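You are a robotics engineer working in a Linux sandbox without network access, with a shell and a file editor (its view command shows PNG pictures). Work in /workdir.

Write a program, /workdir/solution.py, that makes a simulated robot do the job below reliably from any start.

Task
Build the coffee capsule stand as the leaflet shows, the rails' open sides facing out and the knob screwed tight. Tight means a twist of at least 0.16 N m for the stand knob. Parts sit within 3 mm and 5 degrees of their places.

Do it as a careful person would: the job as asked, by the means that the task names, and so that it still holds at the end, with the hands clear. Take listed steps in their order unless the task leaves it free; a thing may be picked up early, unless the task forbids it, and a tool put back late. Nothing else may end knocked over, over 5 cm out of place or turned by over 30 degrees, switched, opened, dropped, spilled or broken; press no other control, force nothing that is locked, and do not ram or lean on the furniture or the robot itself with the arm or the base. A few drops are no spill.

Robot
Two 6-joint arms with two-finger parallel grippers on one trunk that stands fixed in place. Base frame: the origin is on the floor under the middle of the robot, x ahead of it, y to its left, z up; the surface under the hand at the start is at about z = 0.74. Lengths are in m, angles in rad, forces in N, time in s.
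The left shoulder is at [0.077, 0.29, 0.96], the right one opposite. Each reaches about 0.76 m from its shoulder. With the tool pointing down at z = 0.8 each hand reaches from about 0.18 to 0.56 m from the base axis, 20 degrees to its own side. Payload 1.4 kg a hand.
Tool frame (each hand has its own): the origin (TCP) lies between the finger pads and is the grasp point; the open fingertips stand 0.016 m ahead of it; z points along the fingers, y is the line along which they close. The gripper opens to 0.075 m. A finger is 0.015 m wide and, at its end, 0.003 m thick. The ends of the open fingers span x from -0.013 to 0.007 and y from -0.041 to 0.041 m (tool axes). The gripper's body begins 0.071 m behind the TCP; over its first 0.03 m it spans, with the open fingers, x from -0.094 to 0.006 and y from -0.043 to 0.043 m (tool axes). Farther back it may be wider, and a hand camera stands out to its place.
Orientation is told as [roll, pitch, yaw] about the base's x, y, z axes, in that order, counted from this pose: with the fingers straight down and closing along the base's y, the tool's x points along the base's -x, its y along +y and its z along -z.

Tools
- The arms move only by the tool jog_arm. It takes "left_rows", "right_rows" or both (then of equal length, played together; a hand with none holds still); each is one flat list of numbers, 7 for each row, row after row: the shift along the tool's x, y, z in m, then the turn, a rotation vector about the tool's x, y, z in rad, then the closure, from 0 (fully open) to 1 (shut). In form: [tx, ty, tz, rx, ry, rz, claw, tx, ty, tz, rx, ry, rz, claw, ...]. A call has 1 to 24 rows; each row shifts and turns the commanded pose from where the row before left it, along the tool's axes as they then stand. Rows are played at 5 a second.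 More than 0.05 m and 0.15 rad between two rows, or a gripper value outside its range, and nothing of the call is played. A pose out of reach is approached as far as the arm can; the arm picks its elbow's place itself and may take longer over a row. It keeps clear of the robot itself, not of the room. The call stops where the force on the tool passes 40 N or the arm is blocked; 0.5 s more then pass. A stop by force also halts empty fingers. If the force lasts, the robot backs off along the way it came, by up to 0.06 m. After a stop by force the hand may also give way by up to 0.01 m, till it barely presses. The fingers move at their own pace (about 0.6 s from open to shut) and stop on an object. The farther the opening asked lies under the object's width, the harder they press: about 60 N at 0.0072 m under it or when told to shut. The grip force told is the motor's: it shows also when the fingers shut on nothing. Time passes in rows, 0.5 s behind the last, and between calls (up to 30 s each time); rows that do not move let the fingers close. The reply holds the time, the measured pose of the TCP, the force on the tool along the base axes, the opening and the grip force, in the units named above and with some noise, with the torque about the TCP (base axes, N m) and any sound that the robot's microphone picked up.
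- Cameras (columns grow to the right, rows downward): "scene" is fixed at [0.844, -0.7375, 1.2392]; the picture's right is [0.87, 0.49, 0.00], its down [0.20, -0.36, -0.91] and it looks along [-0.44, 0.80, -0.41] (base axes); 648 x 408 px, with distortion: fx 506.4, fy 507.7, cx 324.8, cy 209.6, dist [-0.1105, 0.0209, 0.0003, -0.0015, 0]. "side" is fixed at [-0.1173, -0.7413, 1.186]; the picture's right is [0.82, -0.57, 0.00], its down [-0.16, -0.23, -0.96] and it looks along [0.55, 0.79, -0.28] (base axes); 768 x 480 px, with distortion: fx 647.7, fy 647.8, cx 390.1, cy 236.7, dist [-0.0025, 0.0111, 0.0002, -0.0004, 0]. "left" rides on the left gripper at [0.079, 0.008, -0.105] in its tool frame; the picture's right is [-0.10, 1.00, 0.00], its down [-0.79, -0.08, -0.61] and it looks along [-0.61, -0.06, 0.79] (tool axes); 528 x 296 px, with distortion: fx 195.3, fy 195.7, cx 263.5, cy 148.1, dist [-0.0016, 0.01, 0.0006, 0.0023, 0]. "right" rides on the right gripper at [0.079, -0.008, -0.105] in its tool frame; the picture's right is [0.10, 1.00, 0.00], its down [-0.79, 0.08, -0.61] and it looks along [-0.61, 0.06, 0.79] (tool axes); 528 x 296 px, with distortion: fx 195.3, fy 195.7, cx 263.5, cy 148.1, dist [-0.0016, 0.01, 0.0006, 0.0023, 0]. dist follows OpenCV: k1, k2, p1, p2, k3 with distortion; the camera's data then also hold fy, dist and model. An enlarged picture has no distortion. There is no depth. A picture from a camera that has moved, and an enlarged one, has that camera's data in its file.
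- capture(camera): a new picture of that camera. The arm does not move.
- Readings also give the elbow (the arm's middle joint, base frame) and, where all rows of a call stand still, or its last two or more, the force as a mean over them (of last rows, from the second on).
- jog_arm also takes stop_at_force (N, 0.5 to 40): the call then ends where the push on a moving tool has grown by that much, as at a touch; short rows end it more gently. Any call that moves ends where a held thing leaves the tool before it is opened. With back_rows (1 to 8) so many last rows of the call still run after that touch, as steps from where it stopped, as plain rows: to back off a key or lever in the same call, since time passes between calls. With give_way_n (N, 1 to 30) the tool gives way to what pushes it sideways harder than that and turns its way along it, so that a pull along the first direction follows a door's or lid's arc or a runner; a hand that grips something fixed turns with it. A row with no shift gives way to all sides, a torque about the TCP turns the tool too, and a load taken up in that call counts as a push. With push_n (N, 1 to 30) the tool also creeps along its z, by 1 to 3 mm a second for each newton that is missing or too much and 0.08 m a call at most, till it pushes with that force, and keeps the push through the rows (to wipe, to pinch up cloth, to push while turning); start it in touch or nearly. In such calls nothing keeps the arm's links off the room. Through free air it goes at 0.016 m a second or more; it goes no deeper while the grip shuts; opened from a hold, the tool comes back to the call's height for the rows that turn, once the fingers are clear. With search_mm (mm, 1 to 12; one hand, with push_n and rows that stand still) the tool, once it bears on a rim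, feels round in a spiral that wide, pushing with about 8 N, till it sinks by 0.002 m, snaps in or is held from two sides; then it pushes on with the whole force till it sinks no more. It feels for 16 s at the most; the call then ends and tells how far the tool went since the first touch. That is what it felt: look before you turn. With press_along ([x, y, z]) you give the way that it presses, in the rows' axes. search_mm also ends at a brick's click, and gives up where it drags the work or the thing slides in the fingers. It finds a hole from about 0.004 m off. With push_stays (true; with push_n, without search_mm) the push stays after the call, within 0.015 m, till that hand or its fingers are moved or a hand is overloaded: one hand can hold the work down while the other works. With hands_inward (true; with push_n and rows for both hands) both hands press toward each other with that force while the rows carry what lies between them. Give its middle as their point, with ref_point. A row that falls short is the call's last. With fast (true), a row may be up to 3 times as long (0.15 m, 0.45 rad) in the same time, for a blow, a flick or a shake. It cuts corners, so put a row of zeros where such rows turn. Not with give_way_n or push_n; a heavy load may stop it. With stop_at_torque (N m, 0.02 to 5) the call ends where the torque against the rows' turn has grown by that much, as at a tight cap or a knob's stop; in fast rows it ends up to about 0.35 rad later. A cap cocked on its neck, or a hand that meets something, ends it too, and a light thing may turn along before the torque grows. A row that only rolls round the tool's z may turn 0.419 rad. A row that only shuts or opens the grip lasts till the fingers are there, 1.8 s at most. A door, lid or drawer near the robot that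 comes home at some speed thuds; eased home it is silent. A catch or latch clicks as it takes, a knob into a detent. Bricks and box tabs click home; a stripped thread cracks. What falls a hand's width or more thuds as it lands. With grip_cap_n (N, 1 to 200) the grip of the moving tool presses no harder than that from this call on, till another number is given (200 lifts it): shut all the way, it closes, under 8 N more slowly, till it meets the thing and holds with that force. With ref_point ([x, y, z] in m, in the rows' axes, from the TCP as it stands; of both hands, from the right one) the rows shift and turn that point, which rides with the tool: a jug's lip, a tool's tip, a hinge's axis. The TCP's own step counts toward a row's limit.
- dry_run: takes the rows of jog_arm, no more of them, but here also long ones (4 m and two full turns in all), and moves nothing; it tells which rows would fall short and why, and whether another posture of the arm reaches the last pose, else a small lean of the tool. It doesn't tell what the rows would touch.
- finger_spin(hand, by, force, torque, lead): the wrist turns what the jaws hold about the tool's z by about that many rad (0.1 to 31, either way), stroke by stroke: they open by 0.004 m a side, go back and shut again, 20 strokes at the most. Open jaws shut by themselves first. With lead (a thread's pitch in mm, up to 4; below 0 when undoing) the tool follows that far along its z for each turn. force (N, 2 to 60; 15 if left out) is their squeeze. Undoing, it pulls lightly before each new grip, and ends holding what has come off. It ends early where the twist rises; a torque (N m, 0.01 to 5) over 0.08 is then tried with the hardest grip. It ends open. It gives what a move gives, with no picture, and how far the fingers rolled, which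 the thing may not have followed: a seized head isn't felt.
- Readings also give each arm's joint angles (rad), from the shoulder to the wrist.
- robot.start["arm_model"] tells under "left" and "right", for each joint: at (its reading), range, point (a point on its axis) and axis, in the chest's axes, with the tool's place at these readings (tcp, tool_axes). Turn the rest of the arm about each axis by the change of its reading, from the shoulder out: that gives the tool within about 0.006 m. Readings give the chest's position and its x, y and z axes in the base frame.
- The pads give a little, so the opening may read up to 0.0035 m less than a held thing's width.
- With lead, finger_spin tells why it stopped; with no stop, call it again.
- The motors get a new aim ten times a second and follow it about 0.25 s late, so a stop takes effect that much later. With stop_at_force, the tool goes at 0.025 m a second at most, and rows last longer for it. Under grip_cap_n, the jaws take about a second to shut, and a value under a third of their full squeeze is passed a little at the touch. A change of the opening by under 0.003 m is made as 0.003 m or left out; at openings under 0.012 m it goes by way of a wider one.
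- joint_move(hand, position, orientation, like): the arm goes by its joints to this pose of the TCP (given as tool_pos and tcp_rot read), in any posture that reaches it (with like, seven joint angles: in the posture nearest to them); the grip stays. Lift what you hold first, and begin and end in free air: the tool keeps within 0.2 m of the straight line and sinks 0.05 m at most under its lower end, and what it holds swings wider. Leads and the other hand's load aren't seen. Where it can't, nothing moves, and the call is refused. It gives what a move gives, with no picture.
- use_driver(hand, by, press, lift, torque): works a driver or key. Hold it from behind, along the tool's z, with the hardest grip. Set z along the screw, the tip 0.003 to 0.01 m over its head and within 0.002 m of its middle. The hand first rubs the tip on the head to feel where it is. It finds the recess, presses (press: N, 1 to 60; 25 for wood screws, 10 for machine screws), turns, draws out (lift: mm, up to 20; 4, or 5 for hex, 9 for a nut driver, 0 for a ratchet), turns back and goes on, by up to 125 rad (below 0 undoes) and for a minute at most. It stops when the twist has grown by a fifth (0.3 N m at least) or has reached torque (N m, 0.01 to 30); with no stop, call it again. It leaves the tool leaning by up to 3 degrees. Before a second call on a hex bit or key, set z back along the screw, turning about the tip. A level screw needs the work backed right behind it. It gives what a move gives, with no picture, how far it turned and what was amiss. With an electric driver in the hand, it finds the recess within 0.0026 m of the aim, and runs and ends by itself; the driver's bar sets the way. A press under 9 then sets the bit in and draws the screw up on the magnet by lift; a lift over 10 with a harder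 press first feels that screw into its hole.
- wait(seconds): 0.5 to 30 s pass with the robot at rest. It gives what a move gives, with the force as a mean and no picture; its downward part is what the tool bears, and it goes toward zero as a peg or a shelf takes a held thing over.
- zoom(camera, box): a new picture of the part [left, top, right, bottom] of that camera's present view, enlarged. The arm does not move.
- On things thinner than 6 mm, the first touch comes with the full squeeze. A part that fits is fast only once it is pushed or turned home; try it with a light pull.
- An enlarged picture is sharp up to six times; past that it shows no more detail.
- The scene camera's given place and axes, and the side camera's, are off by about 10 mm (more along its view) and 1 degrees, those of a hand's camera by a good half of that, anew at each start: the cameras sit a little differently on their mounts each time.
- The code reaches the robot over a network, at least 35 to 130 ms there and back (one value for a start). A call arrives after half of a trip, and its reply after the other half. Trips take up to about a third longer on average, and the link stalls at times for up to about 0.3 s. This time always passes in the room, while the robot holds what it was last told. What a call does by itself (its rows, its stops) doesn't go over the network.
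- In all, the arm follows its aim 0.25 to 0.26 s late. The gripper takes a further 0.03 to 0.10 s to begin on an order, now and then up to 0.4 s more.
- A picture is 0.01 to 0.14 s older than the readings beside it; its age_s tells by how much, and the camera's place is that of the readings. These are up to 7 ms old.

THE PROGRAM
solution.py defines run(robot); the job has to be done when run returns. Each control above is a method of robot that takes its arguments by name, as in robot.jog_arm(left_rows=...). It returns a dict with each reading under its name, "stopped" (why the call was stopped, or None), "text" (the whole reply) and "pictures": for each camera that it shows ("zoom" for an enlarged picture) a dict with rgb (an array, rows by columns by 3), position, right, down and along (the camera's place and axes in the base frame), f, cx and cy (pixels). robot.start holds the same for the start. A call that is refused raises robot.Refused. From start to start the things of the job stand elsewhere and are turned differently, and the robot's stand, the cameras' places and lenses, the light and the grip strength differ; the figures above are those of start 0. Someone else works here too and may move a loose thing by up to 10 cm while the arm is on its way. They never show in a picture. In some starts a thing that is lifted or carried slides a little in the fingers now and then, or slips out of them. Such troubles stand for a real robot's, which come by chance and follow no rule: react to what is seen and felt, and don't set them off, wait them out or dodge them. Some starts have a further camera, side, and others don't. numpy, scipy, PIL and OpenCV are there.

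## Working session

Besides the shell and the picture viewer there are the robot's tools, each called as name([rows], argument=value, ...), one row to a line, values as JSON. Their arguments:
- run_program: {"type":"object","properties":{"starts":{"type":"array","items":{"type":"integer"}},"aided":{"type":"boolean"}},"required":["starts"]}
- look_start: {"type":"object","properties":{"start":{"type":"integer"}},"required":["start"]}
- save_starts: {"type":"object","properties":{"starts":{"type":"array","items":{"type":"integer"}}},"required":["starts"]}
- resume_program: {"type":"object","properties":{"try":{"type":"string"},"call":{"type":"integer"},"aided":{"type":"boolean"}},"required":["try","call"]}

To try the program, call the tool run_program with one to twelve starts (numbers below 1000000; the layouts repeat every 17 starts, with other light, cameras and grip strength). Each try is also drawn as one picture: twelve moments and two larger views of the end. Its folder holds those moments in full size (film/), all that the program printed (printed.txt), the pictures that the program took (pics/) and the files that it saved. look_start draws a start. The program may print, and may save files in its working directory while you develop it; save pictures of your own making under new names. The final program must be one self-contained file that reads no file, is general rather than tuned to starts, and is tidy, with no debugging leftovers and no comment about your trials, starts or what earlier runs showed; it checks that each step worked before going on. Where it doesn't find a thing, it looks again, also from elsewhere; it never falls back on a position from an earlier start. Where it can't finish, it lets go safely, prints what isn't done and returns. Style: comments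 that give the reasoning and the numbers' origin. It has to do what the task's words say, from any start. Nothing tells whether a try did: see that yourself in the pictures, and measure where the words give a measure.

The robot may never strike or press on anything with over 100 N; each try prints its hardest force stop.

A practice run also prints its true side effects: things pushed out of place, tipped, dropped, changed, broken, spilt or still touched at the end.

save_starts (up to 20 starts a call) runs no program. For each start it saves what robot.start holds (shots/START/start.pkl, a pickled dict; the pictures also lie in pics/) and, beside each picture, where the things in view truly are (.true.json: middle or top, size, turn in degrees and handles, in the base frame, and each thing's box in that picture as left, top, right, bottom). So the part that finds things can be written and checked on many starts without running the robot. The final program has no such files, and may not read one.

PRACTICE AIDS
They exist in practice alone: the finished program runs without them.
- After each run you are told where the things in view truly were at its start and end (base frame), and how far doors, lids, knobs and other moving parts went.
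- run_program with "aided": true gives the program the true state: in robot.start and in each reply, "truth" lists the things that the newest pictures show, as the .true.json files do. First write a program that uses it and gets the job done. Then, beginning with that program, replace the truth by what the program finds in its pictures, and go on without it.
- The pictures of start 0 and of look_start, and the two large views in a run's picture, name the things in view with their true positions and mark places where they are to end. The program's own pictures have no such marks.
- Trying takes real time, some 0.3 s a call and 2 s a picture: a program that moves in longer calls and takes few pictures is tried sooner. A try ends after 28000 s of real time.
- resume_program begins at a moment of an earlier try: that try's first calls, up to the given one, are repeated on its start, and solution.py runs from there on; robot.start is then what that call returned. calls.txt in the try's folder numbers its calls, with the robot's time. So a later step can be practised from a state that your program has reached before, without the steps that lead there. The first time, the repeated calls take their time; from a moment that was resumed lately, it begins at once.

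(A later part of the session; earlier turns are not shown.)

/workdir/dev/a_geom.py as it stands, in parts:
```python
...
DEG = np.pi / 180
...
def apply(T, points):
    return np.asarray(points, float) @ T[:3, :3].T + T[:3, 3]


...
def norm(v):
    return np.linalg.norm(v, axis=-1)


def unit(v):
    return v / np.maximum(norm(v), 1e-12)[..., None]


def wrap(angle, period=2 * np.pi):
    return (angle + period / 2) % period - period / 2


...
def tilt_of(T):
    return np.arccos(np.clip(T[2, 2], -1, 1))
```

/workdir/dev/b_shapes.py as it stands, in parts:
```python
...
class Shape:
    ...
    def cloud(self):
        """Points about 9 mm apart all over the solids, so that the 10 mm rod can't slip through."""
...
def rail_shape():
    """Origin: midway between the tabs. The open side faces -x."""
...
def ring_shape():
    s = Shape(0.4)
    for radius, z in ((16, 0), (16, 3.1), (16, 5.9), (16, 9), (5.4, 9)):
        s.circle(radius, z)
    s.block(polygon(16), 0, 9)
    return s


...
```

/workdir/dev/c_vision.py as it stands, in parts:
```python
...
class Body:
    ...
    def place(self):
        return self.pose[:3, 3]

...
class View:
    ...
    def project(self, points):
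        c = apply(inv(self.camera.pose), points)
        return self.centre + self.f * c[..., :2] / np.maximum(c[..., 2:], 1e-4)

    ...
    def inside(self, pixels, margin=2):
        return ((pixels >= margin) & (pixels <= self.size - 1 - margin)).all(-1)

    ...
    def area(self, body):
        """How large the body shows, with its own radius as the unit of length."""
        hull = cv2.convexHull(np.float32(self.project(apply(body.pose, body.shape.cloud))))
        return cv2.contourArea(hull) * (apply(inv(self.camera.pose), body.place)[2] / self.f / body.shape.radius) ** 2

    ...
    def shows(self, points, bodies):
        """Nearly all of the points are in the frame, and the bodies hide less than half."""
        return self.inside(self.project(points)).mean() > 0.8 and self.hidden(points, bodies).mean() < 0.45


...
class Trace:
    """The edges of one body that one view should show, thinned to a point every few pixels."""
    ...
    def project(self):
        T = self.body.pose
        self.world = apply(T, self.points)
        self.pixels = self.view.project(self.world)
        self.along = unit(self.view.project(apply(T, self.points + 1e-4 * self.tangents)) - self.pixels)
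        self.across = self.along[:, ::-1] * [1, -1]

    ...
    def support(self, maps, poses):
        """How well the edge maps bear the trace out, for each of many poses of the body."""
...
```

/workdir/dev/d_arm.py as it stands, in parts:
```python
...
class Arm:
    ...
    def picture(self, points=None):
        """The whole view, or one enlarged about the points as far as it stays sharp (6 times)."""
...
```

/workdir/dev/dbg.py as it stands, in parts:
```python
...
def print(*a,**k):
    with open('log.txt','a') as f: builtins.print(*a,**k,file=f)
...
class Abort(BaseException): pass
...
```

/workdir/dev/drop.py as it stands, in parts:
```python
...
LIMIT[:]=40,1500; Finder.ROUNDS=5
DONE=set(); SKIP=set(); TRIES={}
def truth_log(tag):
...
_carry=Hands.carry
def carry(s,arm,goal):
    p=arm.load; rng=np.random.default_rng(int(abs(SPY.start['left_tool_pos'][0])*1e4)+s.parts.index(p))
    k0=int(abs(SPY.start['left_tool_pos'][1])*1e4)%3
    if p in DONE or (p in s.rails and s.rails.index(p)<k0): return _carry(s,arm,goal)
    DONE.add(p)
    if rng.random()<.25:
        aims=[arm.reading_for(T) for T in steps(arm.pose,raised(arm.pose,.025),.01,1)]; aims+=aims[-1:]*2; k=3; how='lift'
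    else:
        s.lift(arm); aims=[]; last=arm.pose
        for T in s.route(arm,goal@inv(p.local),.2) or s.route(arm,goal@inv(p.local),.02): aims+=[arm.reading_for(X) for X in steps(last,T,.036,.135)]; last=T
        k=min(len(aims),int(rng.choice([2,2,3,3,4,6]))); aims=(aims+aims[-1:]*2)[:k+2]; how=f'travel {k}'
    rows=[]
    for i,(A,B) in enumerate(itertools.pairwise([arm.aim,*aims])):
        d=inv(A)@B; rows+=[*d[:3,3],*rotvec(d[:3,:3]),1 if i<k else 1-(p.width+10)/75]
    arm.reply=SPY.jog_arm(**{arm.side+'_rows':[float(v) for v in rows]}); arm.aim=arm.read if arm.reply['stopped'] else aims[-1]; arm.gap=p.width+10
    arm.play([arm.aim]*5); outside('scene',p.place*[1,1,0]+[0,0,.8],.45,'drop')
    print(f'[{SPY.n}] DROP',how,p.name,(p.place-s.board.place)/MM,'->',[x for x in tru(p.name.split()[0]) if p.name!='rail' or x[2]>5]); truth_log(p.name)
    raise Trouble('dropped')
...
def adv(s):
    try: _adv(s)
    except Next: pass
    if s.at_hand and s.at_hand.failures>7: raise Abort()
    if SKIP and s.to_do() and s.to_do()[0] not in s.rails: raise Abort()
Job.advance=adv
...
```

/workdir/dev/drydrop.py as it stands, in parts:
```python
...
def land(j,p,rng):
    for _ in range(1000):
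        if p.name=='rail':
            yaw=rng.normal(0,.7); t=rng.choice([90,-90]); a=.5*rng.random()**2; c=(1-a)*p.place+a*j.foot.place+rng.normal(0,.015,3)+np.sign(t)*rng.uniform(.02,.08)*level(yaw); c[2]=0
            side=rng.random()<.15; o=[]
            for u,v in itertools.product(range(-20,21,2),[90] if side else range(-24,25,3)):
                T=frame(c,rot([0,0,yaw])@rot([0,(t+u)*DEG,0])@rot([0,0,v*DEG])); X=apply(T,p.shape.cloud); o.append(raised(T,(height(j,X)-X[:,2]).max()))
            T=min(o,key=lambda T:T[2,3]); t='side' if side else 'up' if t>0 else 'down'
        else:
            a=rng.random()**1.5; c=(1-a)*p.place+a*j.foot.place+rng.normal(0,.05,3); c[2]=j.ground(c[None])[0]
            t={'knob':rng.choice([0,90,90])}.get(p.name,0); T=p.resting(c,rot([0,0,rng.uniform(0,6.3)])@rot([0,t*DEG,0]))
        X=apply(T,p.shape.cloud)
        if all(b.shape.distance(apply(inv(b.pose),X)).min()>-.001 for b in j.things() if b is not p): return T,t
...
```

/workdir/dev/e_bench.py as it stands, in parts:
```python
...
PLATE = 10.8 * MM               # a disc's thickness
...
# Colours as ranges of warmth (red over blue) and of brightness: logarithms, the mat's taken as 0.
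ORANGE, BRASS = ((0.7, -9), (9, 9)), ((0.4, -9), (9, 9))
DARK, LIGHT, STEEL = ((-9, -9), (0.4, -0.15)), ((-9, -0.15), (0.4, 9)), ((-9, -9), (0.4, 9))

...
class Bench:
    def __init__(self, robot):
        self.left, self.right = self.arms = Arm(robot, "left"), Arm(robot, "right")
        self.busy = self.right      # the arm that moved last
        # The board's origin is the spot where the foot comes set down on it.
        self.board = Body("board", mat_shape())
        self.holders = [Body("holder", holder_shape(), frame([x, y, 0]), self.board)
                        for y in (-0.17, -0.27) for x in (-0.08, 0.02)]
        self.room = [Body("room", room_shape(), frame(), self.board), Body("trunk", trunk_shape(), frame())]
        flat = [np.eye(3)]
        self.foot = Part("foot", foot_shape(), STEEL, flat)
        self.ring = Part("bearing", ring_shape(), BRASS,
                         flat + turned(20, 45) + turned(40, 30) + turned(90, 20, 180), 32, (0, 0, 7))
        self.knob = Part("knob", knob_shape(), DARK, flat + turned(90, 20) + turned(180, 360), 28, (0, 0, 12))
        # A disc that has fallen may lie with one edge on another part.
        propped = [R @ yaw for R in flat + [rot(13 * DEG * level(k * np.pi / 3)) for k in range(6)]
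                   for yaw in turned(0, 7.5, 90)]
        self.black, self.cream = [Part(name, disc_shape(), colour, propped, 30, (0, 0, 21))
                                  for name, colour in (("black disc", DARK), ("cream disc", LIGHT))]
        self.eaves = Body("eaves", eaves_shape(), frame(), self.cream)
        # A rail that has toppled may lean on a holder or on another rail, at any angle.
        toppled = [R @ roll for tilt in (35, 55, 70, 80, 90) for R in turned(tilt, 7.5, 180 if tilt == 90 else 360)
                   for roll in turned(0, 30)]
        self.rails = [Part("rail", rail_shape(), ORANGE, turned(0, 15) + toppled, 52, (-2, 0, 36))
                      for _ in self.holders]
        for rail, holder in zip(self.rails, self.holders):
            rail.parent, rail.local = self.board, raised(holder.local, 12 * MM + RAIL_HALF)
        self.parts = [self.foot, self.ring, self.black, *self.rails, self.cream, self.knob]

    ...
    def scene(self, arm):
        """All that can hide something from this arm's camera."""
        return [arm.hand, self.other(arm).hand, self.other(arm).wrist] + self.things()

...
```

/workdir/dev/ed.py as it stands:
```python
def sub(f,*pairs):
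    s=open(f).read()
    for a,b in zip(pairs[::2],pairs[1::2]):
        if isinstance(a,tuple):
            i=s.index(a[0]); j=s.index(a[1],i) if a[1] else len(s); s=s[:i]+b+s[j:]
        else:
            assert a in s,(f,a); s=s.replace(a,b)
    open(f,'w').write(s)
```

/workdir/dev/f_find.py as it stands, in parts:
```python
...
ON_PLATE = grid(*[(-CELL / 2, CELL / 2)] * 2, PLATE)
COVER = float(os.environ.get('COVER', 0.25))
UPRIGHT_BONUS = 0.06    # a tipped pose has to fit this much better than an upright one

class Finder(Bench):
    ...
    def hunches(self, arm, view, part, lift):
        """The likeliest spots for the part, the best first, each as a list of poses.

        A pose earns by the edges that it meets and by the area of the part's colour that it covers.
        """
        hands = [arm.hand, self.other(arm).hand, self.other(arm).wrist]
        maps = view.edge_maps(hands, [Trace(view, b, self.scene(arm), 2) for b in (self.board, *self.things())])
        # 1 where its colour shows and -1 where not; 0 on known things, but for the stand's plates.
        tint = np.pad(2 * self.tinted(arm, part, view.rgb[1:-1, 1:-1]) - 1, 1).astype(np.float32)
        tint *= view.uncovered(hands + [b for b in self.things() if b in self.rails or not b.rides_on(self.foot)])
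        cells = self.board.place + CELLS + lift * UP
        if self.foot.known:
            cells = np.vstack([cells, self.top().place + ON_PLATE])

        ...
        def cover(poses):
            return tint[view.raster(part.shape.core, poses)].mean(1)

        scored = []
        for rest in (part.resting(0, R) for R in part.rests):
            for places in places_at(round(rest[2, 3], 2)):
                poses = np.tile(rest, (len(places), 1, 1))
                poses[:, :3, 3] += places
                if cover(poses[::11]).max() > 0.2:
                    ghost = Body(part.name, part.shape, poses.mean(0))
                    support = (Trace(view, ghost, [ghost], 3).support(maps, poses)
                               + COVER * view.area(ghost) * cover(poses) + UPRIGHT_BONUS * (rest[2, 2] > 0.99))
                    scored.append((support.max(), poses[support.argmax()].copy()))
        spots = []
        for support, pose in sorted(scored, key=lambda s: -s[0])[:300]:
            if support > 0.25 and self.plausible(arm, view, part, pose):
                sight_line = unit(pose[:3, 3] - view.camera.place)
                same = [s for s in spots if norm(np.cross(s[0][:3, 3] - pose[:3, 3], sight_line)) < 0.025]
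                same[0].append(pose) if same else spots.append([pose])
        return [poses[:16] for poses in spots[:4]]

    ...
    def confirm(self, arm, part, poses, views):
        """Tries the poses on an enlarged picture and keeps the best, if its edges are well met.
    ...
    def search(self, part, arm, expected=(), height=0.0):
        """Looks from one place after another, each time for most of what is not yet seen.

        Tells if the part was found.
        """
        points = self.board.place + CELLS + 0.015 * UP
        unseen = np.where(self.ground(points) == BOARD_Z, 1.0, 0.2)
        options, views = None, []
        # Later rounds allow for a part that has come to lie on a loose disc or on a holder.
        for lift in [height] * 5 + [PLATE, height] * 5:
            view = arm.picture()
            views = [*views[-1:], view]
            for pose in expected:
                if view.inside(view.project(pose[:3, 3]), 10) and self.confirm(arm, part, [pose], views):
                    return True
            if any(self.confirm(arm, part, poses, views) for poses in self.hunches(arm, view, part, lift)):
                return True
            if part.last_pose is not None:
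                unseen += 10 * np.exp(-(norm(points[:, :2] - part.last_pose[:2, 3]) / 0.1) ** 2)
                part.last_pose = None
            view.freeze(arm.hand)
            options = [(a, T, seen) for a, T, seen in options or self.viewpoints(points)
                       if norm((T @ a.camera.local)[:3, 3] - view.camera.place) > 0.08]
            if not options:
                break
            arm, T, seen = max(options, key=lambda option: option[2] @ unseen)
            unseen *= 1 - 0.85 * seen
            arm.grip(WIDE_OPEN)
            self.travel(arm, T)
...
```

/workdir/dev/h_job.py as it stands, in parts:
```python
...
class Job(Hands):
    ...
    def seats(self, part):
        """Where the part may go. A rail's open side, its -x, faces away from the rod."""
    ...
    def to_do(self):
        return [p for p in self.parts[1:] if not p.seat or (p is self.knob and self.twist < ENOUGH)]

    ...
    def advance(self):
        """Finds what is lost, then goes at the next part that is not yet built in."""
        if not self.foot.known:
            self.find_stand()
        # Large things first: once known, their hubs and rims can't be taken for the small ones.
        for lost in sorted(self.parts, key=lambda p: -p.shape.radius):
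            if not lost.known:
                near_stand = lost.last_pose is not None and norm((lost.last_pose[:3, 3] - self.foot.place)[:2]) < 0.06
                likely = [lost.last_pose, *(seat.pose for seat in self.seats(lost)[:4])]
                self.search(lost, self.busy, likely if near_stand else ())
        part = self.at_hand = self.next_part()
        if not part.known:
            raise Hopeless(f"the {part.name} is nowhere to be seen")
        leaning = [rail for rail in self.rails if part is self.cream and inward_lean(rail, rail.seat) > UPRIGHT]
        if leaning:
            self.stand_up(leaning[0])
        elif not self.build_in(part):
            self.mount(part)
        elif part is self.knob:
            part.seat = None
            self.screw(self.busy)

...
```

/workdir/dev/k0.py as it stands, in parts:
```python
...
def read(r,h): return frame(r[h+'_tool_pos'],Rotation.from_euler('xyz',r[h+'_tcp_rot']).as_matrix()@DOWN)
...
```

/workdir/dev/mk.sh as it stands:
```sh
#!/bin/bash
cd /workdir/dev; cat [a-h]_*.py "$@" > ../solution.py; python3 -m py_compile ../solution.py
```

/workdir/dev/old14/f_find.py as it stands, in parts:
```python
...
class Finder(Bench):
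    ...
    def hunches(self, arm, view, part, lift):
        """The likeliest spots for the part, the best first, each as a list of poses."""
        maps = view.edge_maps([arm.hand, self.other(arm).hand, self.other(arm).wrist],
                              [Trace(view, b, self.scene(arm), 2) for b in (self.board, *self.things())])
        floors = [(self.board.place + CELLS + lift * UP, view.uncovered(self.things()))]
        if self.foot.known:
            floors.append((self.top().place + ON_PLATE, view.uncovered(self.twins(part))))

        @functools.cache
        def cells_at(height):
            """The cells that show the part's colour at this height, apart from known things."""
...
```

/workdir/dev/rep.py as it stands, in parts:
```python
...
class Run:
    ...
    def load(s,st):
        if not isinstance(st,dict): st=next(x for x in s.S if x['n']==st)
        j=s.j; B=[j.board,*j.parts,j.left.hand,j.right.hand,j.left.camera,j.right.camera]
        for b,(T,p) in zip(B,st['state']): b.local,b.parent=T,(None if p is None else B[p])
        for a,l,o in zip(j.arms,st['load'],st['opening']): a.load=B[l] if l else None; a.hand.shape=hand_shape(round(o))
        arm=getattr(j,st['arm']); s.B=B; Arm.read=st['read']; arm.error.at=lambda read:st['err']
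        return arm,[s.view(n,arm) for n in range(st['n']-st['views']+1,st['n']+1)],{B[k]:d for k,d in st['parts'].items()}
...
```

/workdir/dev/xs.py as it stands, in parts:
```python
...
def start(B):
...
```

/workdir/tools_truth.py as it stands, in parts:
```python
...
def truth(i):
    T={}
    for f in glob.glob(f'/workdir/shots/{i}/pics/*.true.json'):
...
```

View /workdir/v/a.png

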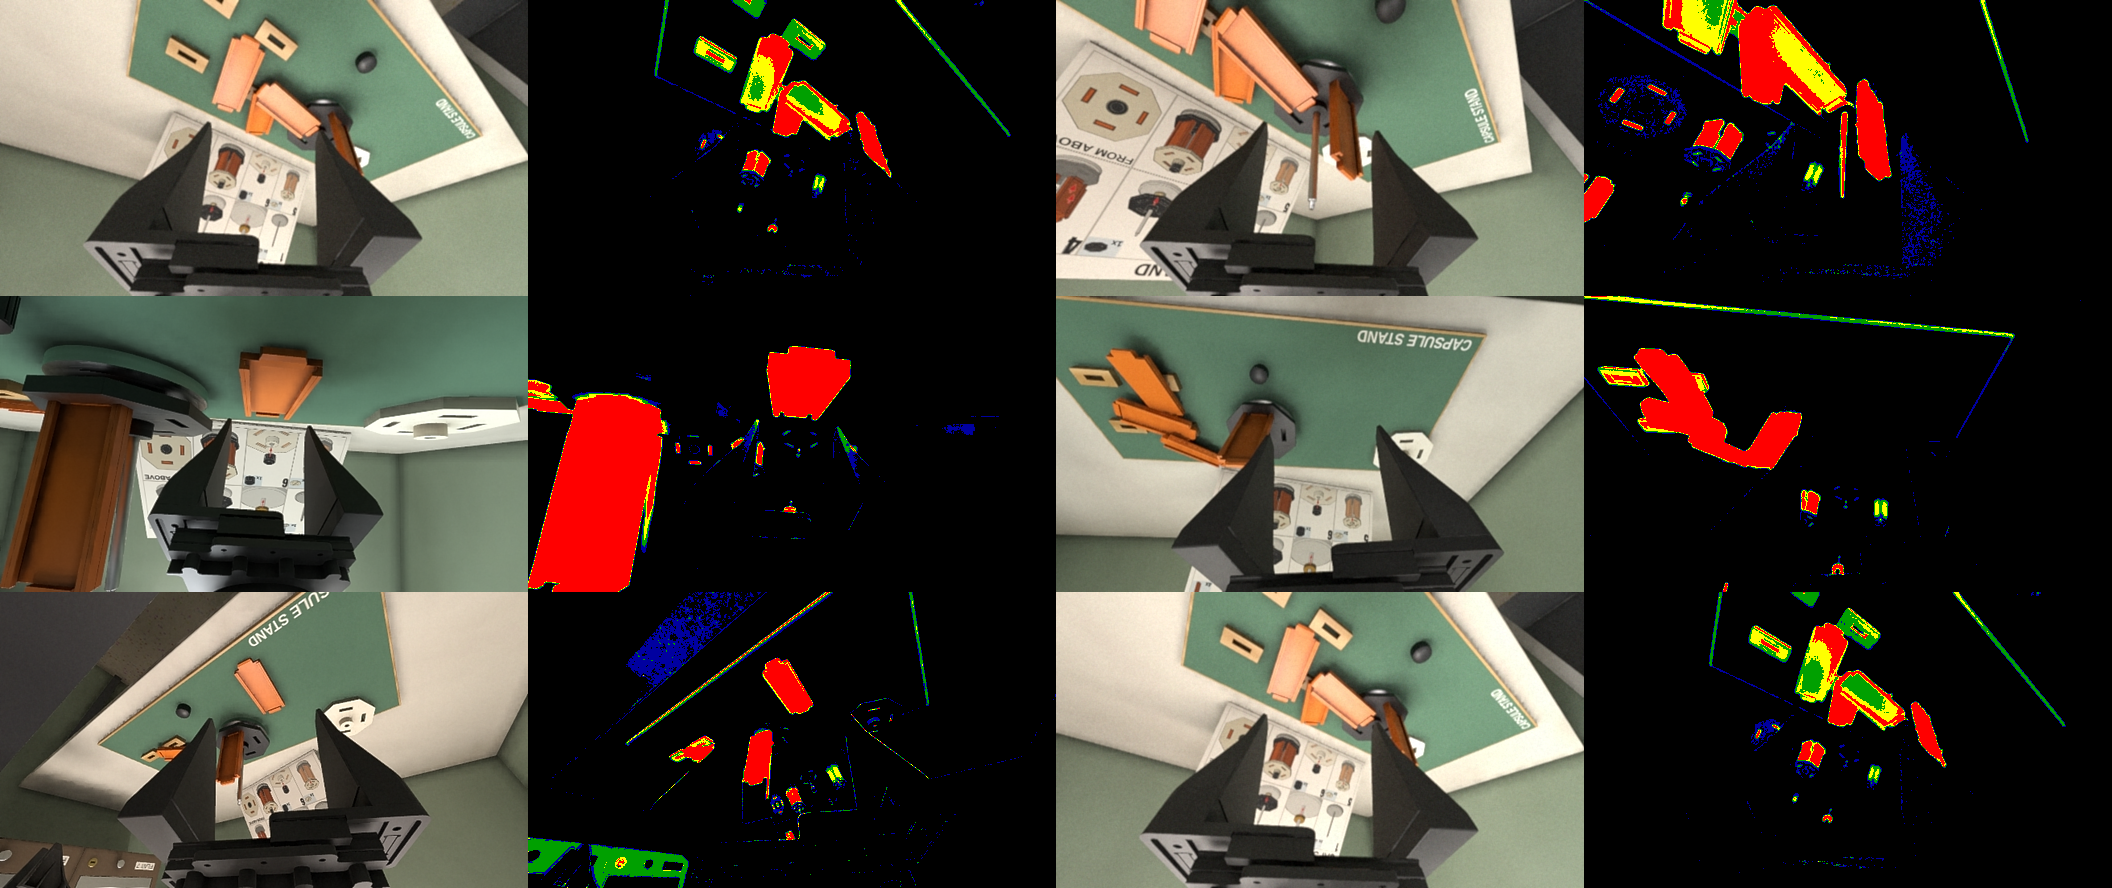

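```bash
cd /workdir/dev && python3 - <<'E'
from ed import sub
sub('e_bench.py',"""ORANGE, BRASS = ((0.7, -9), (9, 9)), ((0.4, -9), (9, 9))
""","""WARM = (0.4, -9), (9, 9)        # the brass bearing, and the orange rails even where they glare
""","ring_shape(), BRASS","ring_shape(), WARM","rail_shape(), ORANGE","rail_shape(), WARM")
E
R="032_start10 032_start13 032_start8 032_start12"; (COVER=0.5 OMP_NUM_THREADS=1 timeout 570 python3 t25.py $R > /tmp/a.log 2>&1 &); OMP_NUM_THREADS=1 timeout 570 python3 t25.py $R; echo; cat /tmp/a.log
```

```text
10 266 (0, 5); 10 274 (0, 1); 10 305 (0, 7); 10 312 (0, 8); 10 319 (0, 14); 10 361 (0, 1); 10 368 (0, 2); 10 376 (1, 10); 10 459 (0, 0); 10 467 (0, 0); 10 476 (0, 0); 10 552 None; 10 560 (0, 1); 10 589 (0, 10); 10 596 (0, 1); 10 616 (0, 3); 10 623 (0, 0); 10 629 (0, 1); 10 960 (0, 0); 10 969 (0, 0); 10 976 (0, 0); 13 252 (0, 0); 13 259 (0, 0); 13 288 (0, 0); 13 295 (0, 0); 13 303 (0, 12); 13 340 (0, 3); 13 347 (0, 0); 13 354 (0, 2); 13 452 (0, 10); 13 459 (0, 0); 13 466 (0, 1); 13 481 None; 13 521 None; 
10 266 (0, 7); 10 274 (0, 1); 10 305 (0, 1); 10 312 (0, 10); 10 319 (0, 1); 10 361 (0, 2); 10 368 (0, 2); 10 376 (1, 3); 10 459 (0, 0); 10 467 (0, 0); 10 476 (0, 1); 10 552 None; 10 560 (0, 2); 10 589 (0, 10); 10 596 (0, 0); 10 616 (0, 3); 10 623 (0, 0); 10 629 (0, 0); 10 960 (0, 0); 10 969 (0, 0); 10 976 (0, 0); 13 252 (0, 0); 13 259 (0, 0); 13 288 (0, 0); 13 295 (0, 0); 13 303 (0, 4); 13 340 (0, 2); 13 347 (0, 1); 13 354 (0, 2); 13 452 (1, 3); 13 459 (0, 1); 13 466 (0, 2); 13 481 (0, 2); 13 521 (0, 10); 
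```

```bash
cd /workdir/dev && cat > t27.py <<'E'
from rep import *
res=[]; t0=time.time()
for name in sys.argv[1:]:
  r=Run(name); j=r.j
  f=open(r.d+'/truth.pkl','rb'); TR={}
  while True:
    try: n,tag,t=pickle.load(f); TR[n]=t
    except EOFError: break
  for k,st in enumerate(r.S):
    if not st['parts'] or any(v is not None for v in st['parts'].values()): continue
    arm,V,parts=r.load(st); part=next(iter(parts)); v=V[0]
    if part in j.rails: continue
    for d in (j.ring,j.black,j.cream): d.seat=d.parent is j.foot
    T=TR[st['n']]; foot=[t for t in T if 'work board' in t['name']]
    if foot: off=np.r_[np.array(foot[0]['centre'][:2])+[.03,0]-j.board.place[:2],0]
    t=[t for t in T if part.name.split()[0] in t['name']]
    if not t: continue
    c=np.array(t[0]['centre'])-off
    if not v.shows(c+part.shape.cloud-part.shape.cloud.mean(0),j.scene(arm)): continue
    H=j.hunches(arm,v,part,0); s=unit(c-v.camera.place)
    rank=next(((i,m) for i,h in enumerate(H) for m,p in enumerate(h) if norm(np.cross(apply(p,[0,0,t[0]['size'][2]/2])-c,s))<.008 and abs(wrap(tilt_of(p)/DEG-t[0]['tilt'],180))<15),None)
    res.append(rank)
    if rank!=(0,0): print(name[9:],st['n'],part.name[:4],t[0]['tilt'],rank,end='; ',flush=True)
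print('\nfound',sum(r is not None for r in res),'first',sum(r is not None and r[0]==0 and r[1]<6 for r in res),'of',len(res),'%.1fs each'%((time.time()-t0)/len(res)))
E
R="032_start10 032_start13 032_start8 032_start12 032_start2 032_start4"; (SRC=old14 OMP_NUM_THREADS=1 timeout 570 python3 t27.py $R > /tmp/a.log 2>&1 &); COVER=0.4 OMP_NUM_THREADS=1 timeout 570 python3 t27.py $R; sleep 30; echo OLD; cat /tmp/a.log
```

```text
OLD
Traceback (most recent call last):
  File "/workdir/dev/t27.py", line 18, in <module>
    c=np.array(t[0]['centre'])-off
                               ^^^
NameError: name 'off' is not definedTraceback (most recent call last):
  File "/workdir/dev/t27.py", line 18, in <module>
    c=np.array(t[0]['centre'])-off
                               ^^^
NameError: name 'off' is not defined
```

```bash
cd /workdir/dev && python3 - <<'E'
from ed import sub
sub('t27.py',"foot=[t for t in T if 'work board' in t['name']]","foot=[t for TT in TR.values() for t in TT if 'work board' in t['name']]")
E
R="032_start10 032_start13 032_start8 032_start12 032_start2 032_start4"; (SRC=old14 OMP_NUM_THREADS=1 timeout 570 python3 t27.py $R > /tmp/a.log 2>&1 &); COVER=0.4 OMP_NUM_THREADS=1 timeout 520 python3 t27.py $R; sleep 50; echo OLD; cat /tmp/a.log
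```

```text
10 41 crea 0 (2, 0); 10 45 bear 0 None; 13 37 crea 0 (3, 0); 13 41 bear 0 (0, 4); 13 67 bear 0 (0, 1); 8 33 crea 0 None; 12 33 crea 0 None; 2 33 crea 0 (1, 0); 2 37 bear 0 (0, 7); 2 81 bear 0 (0, 2); 2 875 crea 0 (1, 0); 4 25 crea 0 None; 
found 38 first 33 of 42 3.7s each
OLD
10 45 bear 0 None; 13 41 bear 0 (0, 4); 2 37 bear 0 (0, 1); 
found 41 first 41 of 42 3.9s each
```

```bash
cd /workdir/dev && python3 - <<'E'
from ed import sub
sub('f_find.py',"COVER = float(os.environ.get('COVER', 0.25))\n","",
'''        """The likeliest spots for the part, the best first, each as a list of poses.

        A pose earns by the edges that it meets and by the area of the part's colour that it covers.
        """
''','''        """The likeliest spots for the part, the best first, each as a list of poses."""
''',
'''                    support = (Trace(view, ghost, [ghost], 3).support(maps, poses)
                               + COVER * view.area(ghost) * cover(poses) + UPRIGHT_BONUS * (rest[2, 2] > 0.99))
''','''                    support = Trace(view, ghost, [ghost], 3).support(maps, poses) + UPRIGHT_BONUS * (rest[2, 2] > 0.99)
                    if part in self.rails:      # by edges alone, any straight line passes for a rail seen edge-on
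                        support += 0.5 * view.area(ghost) * cover(poses)
''',
('''        # Later rounds allow''','''            view.freeze'''),
'''        # Later rounds allow for a part that has come to lie on a holder or on other parts.
        for lift in [0] * 3 + [PLATE, 0, 2 * PLATE] * 4:
            view = arm.picture()
            views = [*views[-1:], view]
            for pose in [*hints[-1:], *expected]:
                if view.inside(view.project(pose[:3, 3]), 10) and self.confirm(arm, part, [pose], views):
                    return True
            if any(self.confirm(arm, part, poses, views) for poses in self.hunches(arm, view, part, height + lift)):
                return True
            if part.last_pose is not None:
                unseen += 10 * np.exp(-(norm(points[:, :2] - part.last_pose[:2, 3]) / 0.1) ** 2)
                hints.append(part.last_pose)
                part.last_pose = None
''',
"        options, views = None, []\n","        options, views, hints = None, [], [] if part.last_pose is None else [part.last_pose]\n")
sub('h_job.py','''                likely = [lost.last_pose, *(seat.pose for seat in self.seats(lost)[:4])]
                self.search(lost, self.busy, likely if near_stand else ())''','''                self.search(lost, self.busy, [seat.pose for seat in self.seats(lost)[:4]] if near_stand else ())''')
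E
sed -n '/def search/,$p' f_find.py; R="032_start10 032_start13 032_start8 032_start12 032_start2 032_start4"; OMP_NUM_THREADS=1 timeout 520 python3 t27.py $R
```

```text
    def search(self, part, arm, expected=(), height=0.0):
        """Looks from one place after another, each time for most of what is not yet seen.

        Tells if the part was found.
        """
        points = self.board.place + CELLS + 0.015 * UP
        unseen = np.where(self.ground(points) == BOARD_Z, 1.0, 0.2)
        options, views, hints = None, [], [] if part.last_pose is None else [part.last_pose]
        # Later rounds allow for a part that has come to lie on a holder or on other parts.
        for lift in [0] * 3 + [PLATE, 0, 2 * PLATE] * 4:
            view = arm.picture()
            views = [*views[-1:], view]
            for pose in [*hints[-1:], *expected]:
                if view.inside(view.project(pose[:3, 3]), 10) and self.confirm(arm, part, [pose], views):
                    return True
            if any(self.confirm(arm, part, poses, views) for poses in self.hunches(arm, view, part, height + lift)):
                return True
            if part.last_pose is not None:
                unseen += 10 * np.exp(-(norm(points[:, :2] - part.last_pose[:2, 3]) / 0.1) ** 2)
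                hints.append(part.last_pose)
                part.last_pose = None
            view.freeze(arm.hand)
            options = [(a, T, seen) for a, T, seen in options or self.viewpoints(points)
                       if norm((T @ a.camera.local)[:3, 3] - view.camera.place) > 0.08]
            if not options:
                break
            arm, T, seen = max(options, key=lambda option: option[2] @ unseen)
            unseen *= 1 - 0.85 * seen
            arm.grip(WIDE_OPEN)
            self.travel(arm, T)
            self.look(arm)
        return False
10 45 bear 0 None; 13 41 bear 0 (0, 3); 2 37 bear 0 (0, 2); 
found 41 first 41 of 42 2.8s each
```

```bash
cd /workdir/dev && python3 - <<'E'
from ed import sub
sub('f_find.py',"        options, views, hints = None, [], [] if part.last_pose is None else [part.last_pose]\n","        options, views, hint = None, [], part.last_pose\n",
"for pose in [*hints[-1:], *expected]:","for pose in expected if hint is None else [hint, *expected]:",
'''                unseen += 10 * np.exp(-(norm(points[:, :2] - part.last_pose[:2, 3]) / 0.1) ** 2)
                hints.append(part.last_pose)
                part.last_pose = None
''','''                hint, part.last_pose = part.last_pose, None
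                unseen += 10 * np.exp(-(norm(points[:, :2] - hint[:2, 3]) / 0.1) ** 2)
''')
E
cd ..; ./lg3 032_start12 480; ./rng 032_start12 930 975 | cut -c1-150 | grep -v " try"; ./lg3 032_start8 230
```

```text
[493] landing [-150 180 67.6] tilt 0 in hand 75 ;[521] swivel lean 38 pad [-6 -0 45.3] ;[597] inspect rail [418 3 844.8] tilt 2 yaw -7 ;[610] landing [-150 180 67.6] tilt 0 in hand 75 ;[638] swivel lean 38 pad [-7 -0 23.8] (2s);[678] !the right arm stopped: stopped in row 6 (right hand): the held thing left the tool;;[694] rail [479 -184 789.8] tilt 90 yaw -1 (42s);[708] landing [-150 180 67.7] tilt 0 in hand 55 ;[723] swivel lean 39 pad [-7 -0 47.9] ;[798] inspect rail [419 1 845.8] tilt 0 yaw -8 ;[814] shove  ;[845] rail [440 -181 766 ] tilt 90 yaw 176 (111s);[858] landing [-150 60 7.6] tilt 90 in hand 95 ;[930] rail [306 58 759.6] tilt 89 yaw -39 (147s);[944] landing [-120 30 67.7] tilt 0 in hand -45 ;[967] !the right arm stopped: stopped in row 9 (right hand): the held thing left the tool;;[972] !the black disc is not where it should be sight<sight_stand<inspect<recover<build;[987] rail [375 -9 801.7] tilt 50 yaw 174 (66s);[1005] landing [-150 -120 67.6] tilt 0 in hand -45 ;[1057] swivel lean 32 pad [0 -0 29.3] (3s);ABORT;
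[930] search rail [306.4 58.6 759.6] tilt 89.9 yaw -39 (147s)
[930] plan rail NONE 
 [934] look r 1.2/0.0 board:99 rail:88(0.8/0.1)
 [937] look r 0.4/0.0 rail:91(0.5/0.3)
[941] grasp r lead [-0.1 -0.4 -1.4] gap 51.5 off [-0.1 0. 0.4 0.2 0.2 -0.1] 
 [944] look r 0.7/0.2 board:99 *rail:80(0.7/0.7)
 [944] look r 0.0/0.0 board:99 *rail:80(0.0/0.0)
 [944] look r 0.0/0.0 *rail:80(0.0/0.0)
[944] landing [-120. 30. 67.7] tilt 0 in hand -45 
 [947] look r 1.6/0.4 board:99 *rail:85(0.4/0.4)
[947] in hand lean -45 pad [2.7 0.1 47.7] met 0.85
[953] lower 11.7 r lead [-0.5 2.9 -11.8] gap 51.5 
 [959] look r 0.9/0.3 *rail:88(3.3/5.1)
[959] in hand lean -20 pad [7.7 0.4 45.3] met 0.88
[965] lower 12.0 r lead [0.2 1.2 -12.6] gap 51.5 
 [967] stopped in row 9 (right hand): the held thing left the tool; the commanded pose is now the measured one
[967] TROUBLE the right arm stopped: stopped in row 9 (right hand): the held thing left the tool; the commanded pose is now the measured one
 [972] look r 0.5/0.1 foot:61(0.1/0.0) black:68(0.6/4.6) rail:95 rail:87 rail:22
 [972] look r 0.1/0.0 foot:59(0.1/0.0) black:68(0.1/0.0) rail:94 rail:88 rail:24
 [972] look r 0.0/0.0 foot:58(0.0/0.0) black:68(0.0/0.1) rail:96 rail:88 rail:22
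[972] TROUBLE the black disc is not where it should be sight<sight_stand<inspect<recover<build
[973] find_turn black disc [458.9 -3.5 777.4] tilt 0.2 yaw 177 
 [975] look r 0.5/0.1 foot:60(0.1/0.0) black:69(0.5/0.5) rail:95 rail:86 rail:27
 [975] look r 0.1/0.0 foot:59(0.1/0.0) black:69(0.1/0.1) rail:96 rail:86 rail:24
 [975] look r 0.0/0.0 foot:59(0.0/0.0) black:69(0.1/0.0) rail:96 rail:87 rail:23
[236] DROP travel 2 rail [-55 -56 138.3] ;[250] rail [440 -75 778 ] tilt 90 yaw -0 (33s);[268] DROP travel 3 rail [-62 -80 140.3] ;[362] rail lost (240s);[362] NOT FOUND rail;[380] DROP travel 3 rail [-63 -132 147 ] ;[401] rail [499 -221 767.9] tilt 89 yaw -74 (68s);[418] DROP travel 2 rail [-10 -160 126.8] ;[440] rail [515 -172 794.7] tilt 71 yaw -0 (103s);[452] landing [-150 -30 4.1] tilt 90 in hand 116 ;[477] rail [367 -68 756.3] tilt 90 yaw -55 (68s);[490] landing [-120 270 67.6] tilt 0 in hand 75 ;[520] swivel lean 40 pad [-6 -0 46.3] (2s);[603] inspect rail [475 -32 843.7] tilt 2 yaw -11 ;[607] !notwhere sight<shove<make_reachable<mount;[624] rail [432 -70 778.9] tilt 90 yaw -4 (65s);Stopped, as the rail is nowhere to be seen Not done: rail, rail, cream disc, knob;
```

```bash
cd /workdir/dev && python3 - <<'E'
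s=open('drop.py').read()
a=s.index("    p=arm.load; rng="); b=s.index("    if rng.random()<.25")
s=s[:a]+'''    p=arm.load; rng=np.random.default_rng(int(abs(SPY.start['left_tool_pos'][0])*1e4)+len(DROPS))
    k0=int(abs(SPY.start['left_tool_pos'][1])*1e4)%4
    if p not in s.rails or len(DROPS)>=3 or (p is not DROPS[0] if DROPS else sum(bool(r.seat) for r in s.rails)<k0): return _carry(s,arm,goal)
    DROPS.append(p); p.failures=0
'''+s[b:]
s=s.replace("DONE=set();","DROPS=[];").replace("rng.random()<.25","rng.random()<.15").replace("[2,2,3,3,4,6]","[1,2,3,4,5,6,7]")
s=s.replace("if SKIP and s.to_do() and s.to_do()[0] not in s.rails: raise Abort()","if DROPS and s.to_do()[0] not in s.rails: print('RAILS DONE' if not SKIP else 'RAIL MISSING'); raise Abort()")
open('drop1.py','w').write(s)
E
./mk.sh dbg.py drop1.py; cd ..; cat dryall; timeout 550 ./dryall 2>&1 | tail -20 | cut -c1-200
```

```text
#!/bin/bash
cd /workdir; export OMP_NUM_THREADS=1 OPENBLAS_NUM_THREADS=1
python3 dev/dry.py 0 1 2 3 4 5 6 7 8 > /tmp/d1 2>&1 & python3 dev/dry.py 9 10 11 12 13 14 15 16 >/tmp/d2 2>&1; wait; cat /tmp/d1 /tmp/d2 | sed 's/se / /g;s/sl//g'
0 ok 276 14s ack 3 play<move<rise<start_thread be:r35 bl:l40 ra:r40Dx4 upr upl cr:l40 kn:l35se
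1 ok 275 12s ack 12  be:r35 bl:r40 ra:r25D ra:r40D ra:r30 ra:r40D upr upl cr:l40 kn:l40se
2 ok 278 14s ack 2 play<move<leave_knob<screw be:l35 bl:r45 ra:r40Dx3 ra:r45D upr upl cr:l45 kn:r40se
3 ok 276 12s ack 5 play<move<rise<start_thread be:r35 bl:r45 ra:r35D ra:r40Dx3 upr upl cr:l40 kn:r50se
4 ok 274 12s ack -11 play<move<leave_knob<start_thread be:r35 bl:r40 ra:r35D ra:r40Dx3 uprx2 cr:l45 kn:l45se
5 ok 292 14s ack 19  be- Gl-15 put25 be:r35 bl:l35 ra:r35D ra:r40Dx3 upr upl cr:l40 kn:l40se
6 ok 276 15s ack 22  be:r35 bl:r40 ra:r35D ra:r40Dx3 uprx2 cr:l45 kn:r45se
7 ok 277 13s ack 4 play<move<rise<start_thread be:l35 bl:l40 ra:r35D ra:r40Dx3 upr upl cr:l40 kn:r45se
8 ok 278 11s ack 4 play<move<rise<start_thread be:r35 bl:l45 ra:r40Dx4 upr upl cr:l50 kn:r40se
9 ok 292 16s ack 21  be- Gl-15 put25 be:r35 bl:l40 ra:r40Dx4 upr upl cr:l40 kn:r40se
10 ok 292 16s ack -6 play<move<leave_knob<start_thread be:r35 bl:l35 ra:r25D ra:r40D ra:r30 ra:r40D upr upl cr:l35 kn- Gl-15 put0 kn:r45se
11 ok 275 15s ack 8  be:l35 bl:l35 ra:l40D ra:r50Dx3 uplx2 cr:l40 kn:l40se
12 ok 276 12s ack 3 play<move<rise<start_thread be:l35 bl:l35 ra:r35D ra:r40Dx3 upr upl cr:l40 kn:l35se
13 ok 276 14s ack 3 play<move<rise<start_thread be:l35 bl:l35 ra:l40D ra:r50Dx3 uplx2 cr:l40 kn:l40se
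14 ok 276 14s ack 12  be:r35 bl:r40 ra:r35D ra:r40Dx3 upr upl cr:l45 kn:r35se
15 ok 276 13s ack 19  be:l35 bl:l35 ra:r35D ra:r40Dx3 upr upl cr:l40 kn:l45se
16 ok 289 15s ack 20  be- Gr5 put0 be:r35 bl:r40 ra:r40Dx4 upr upl cr:r40 kn:r40se
```

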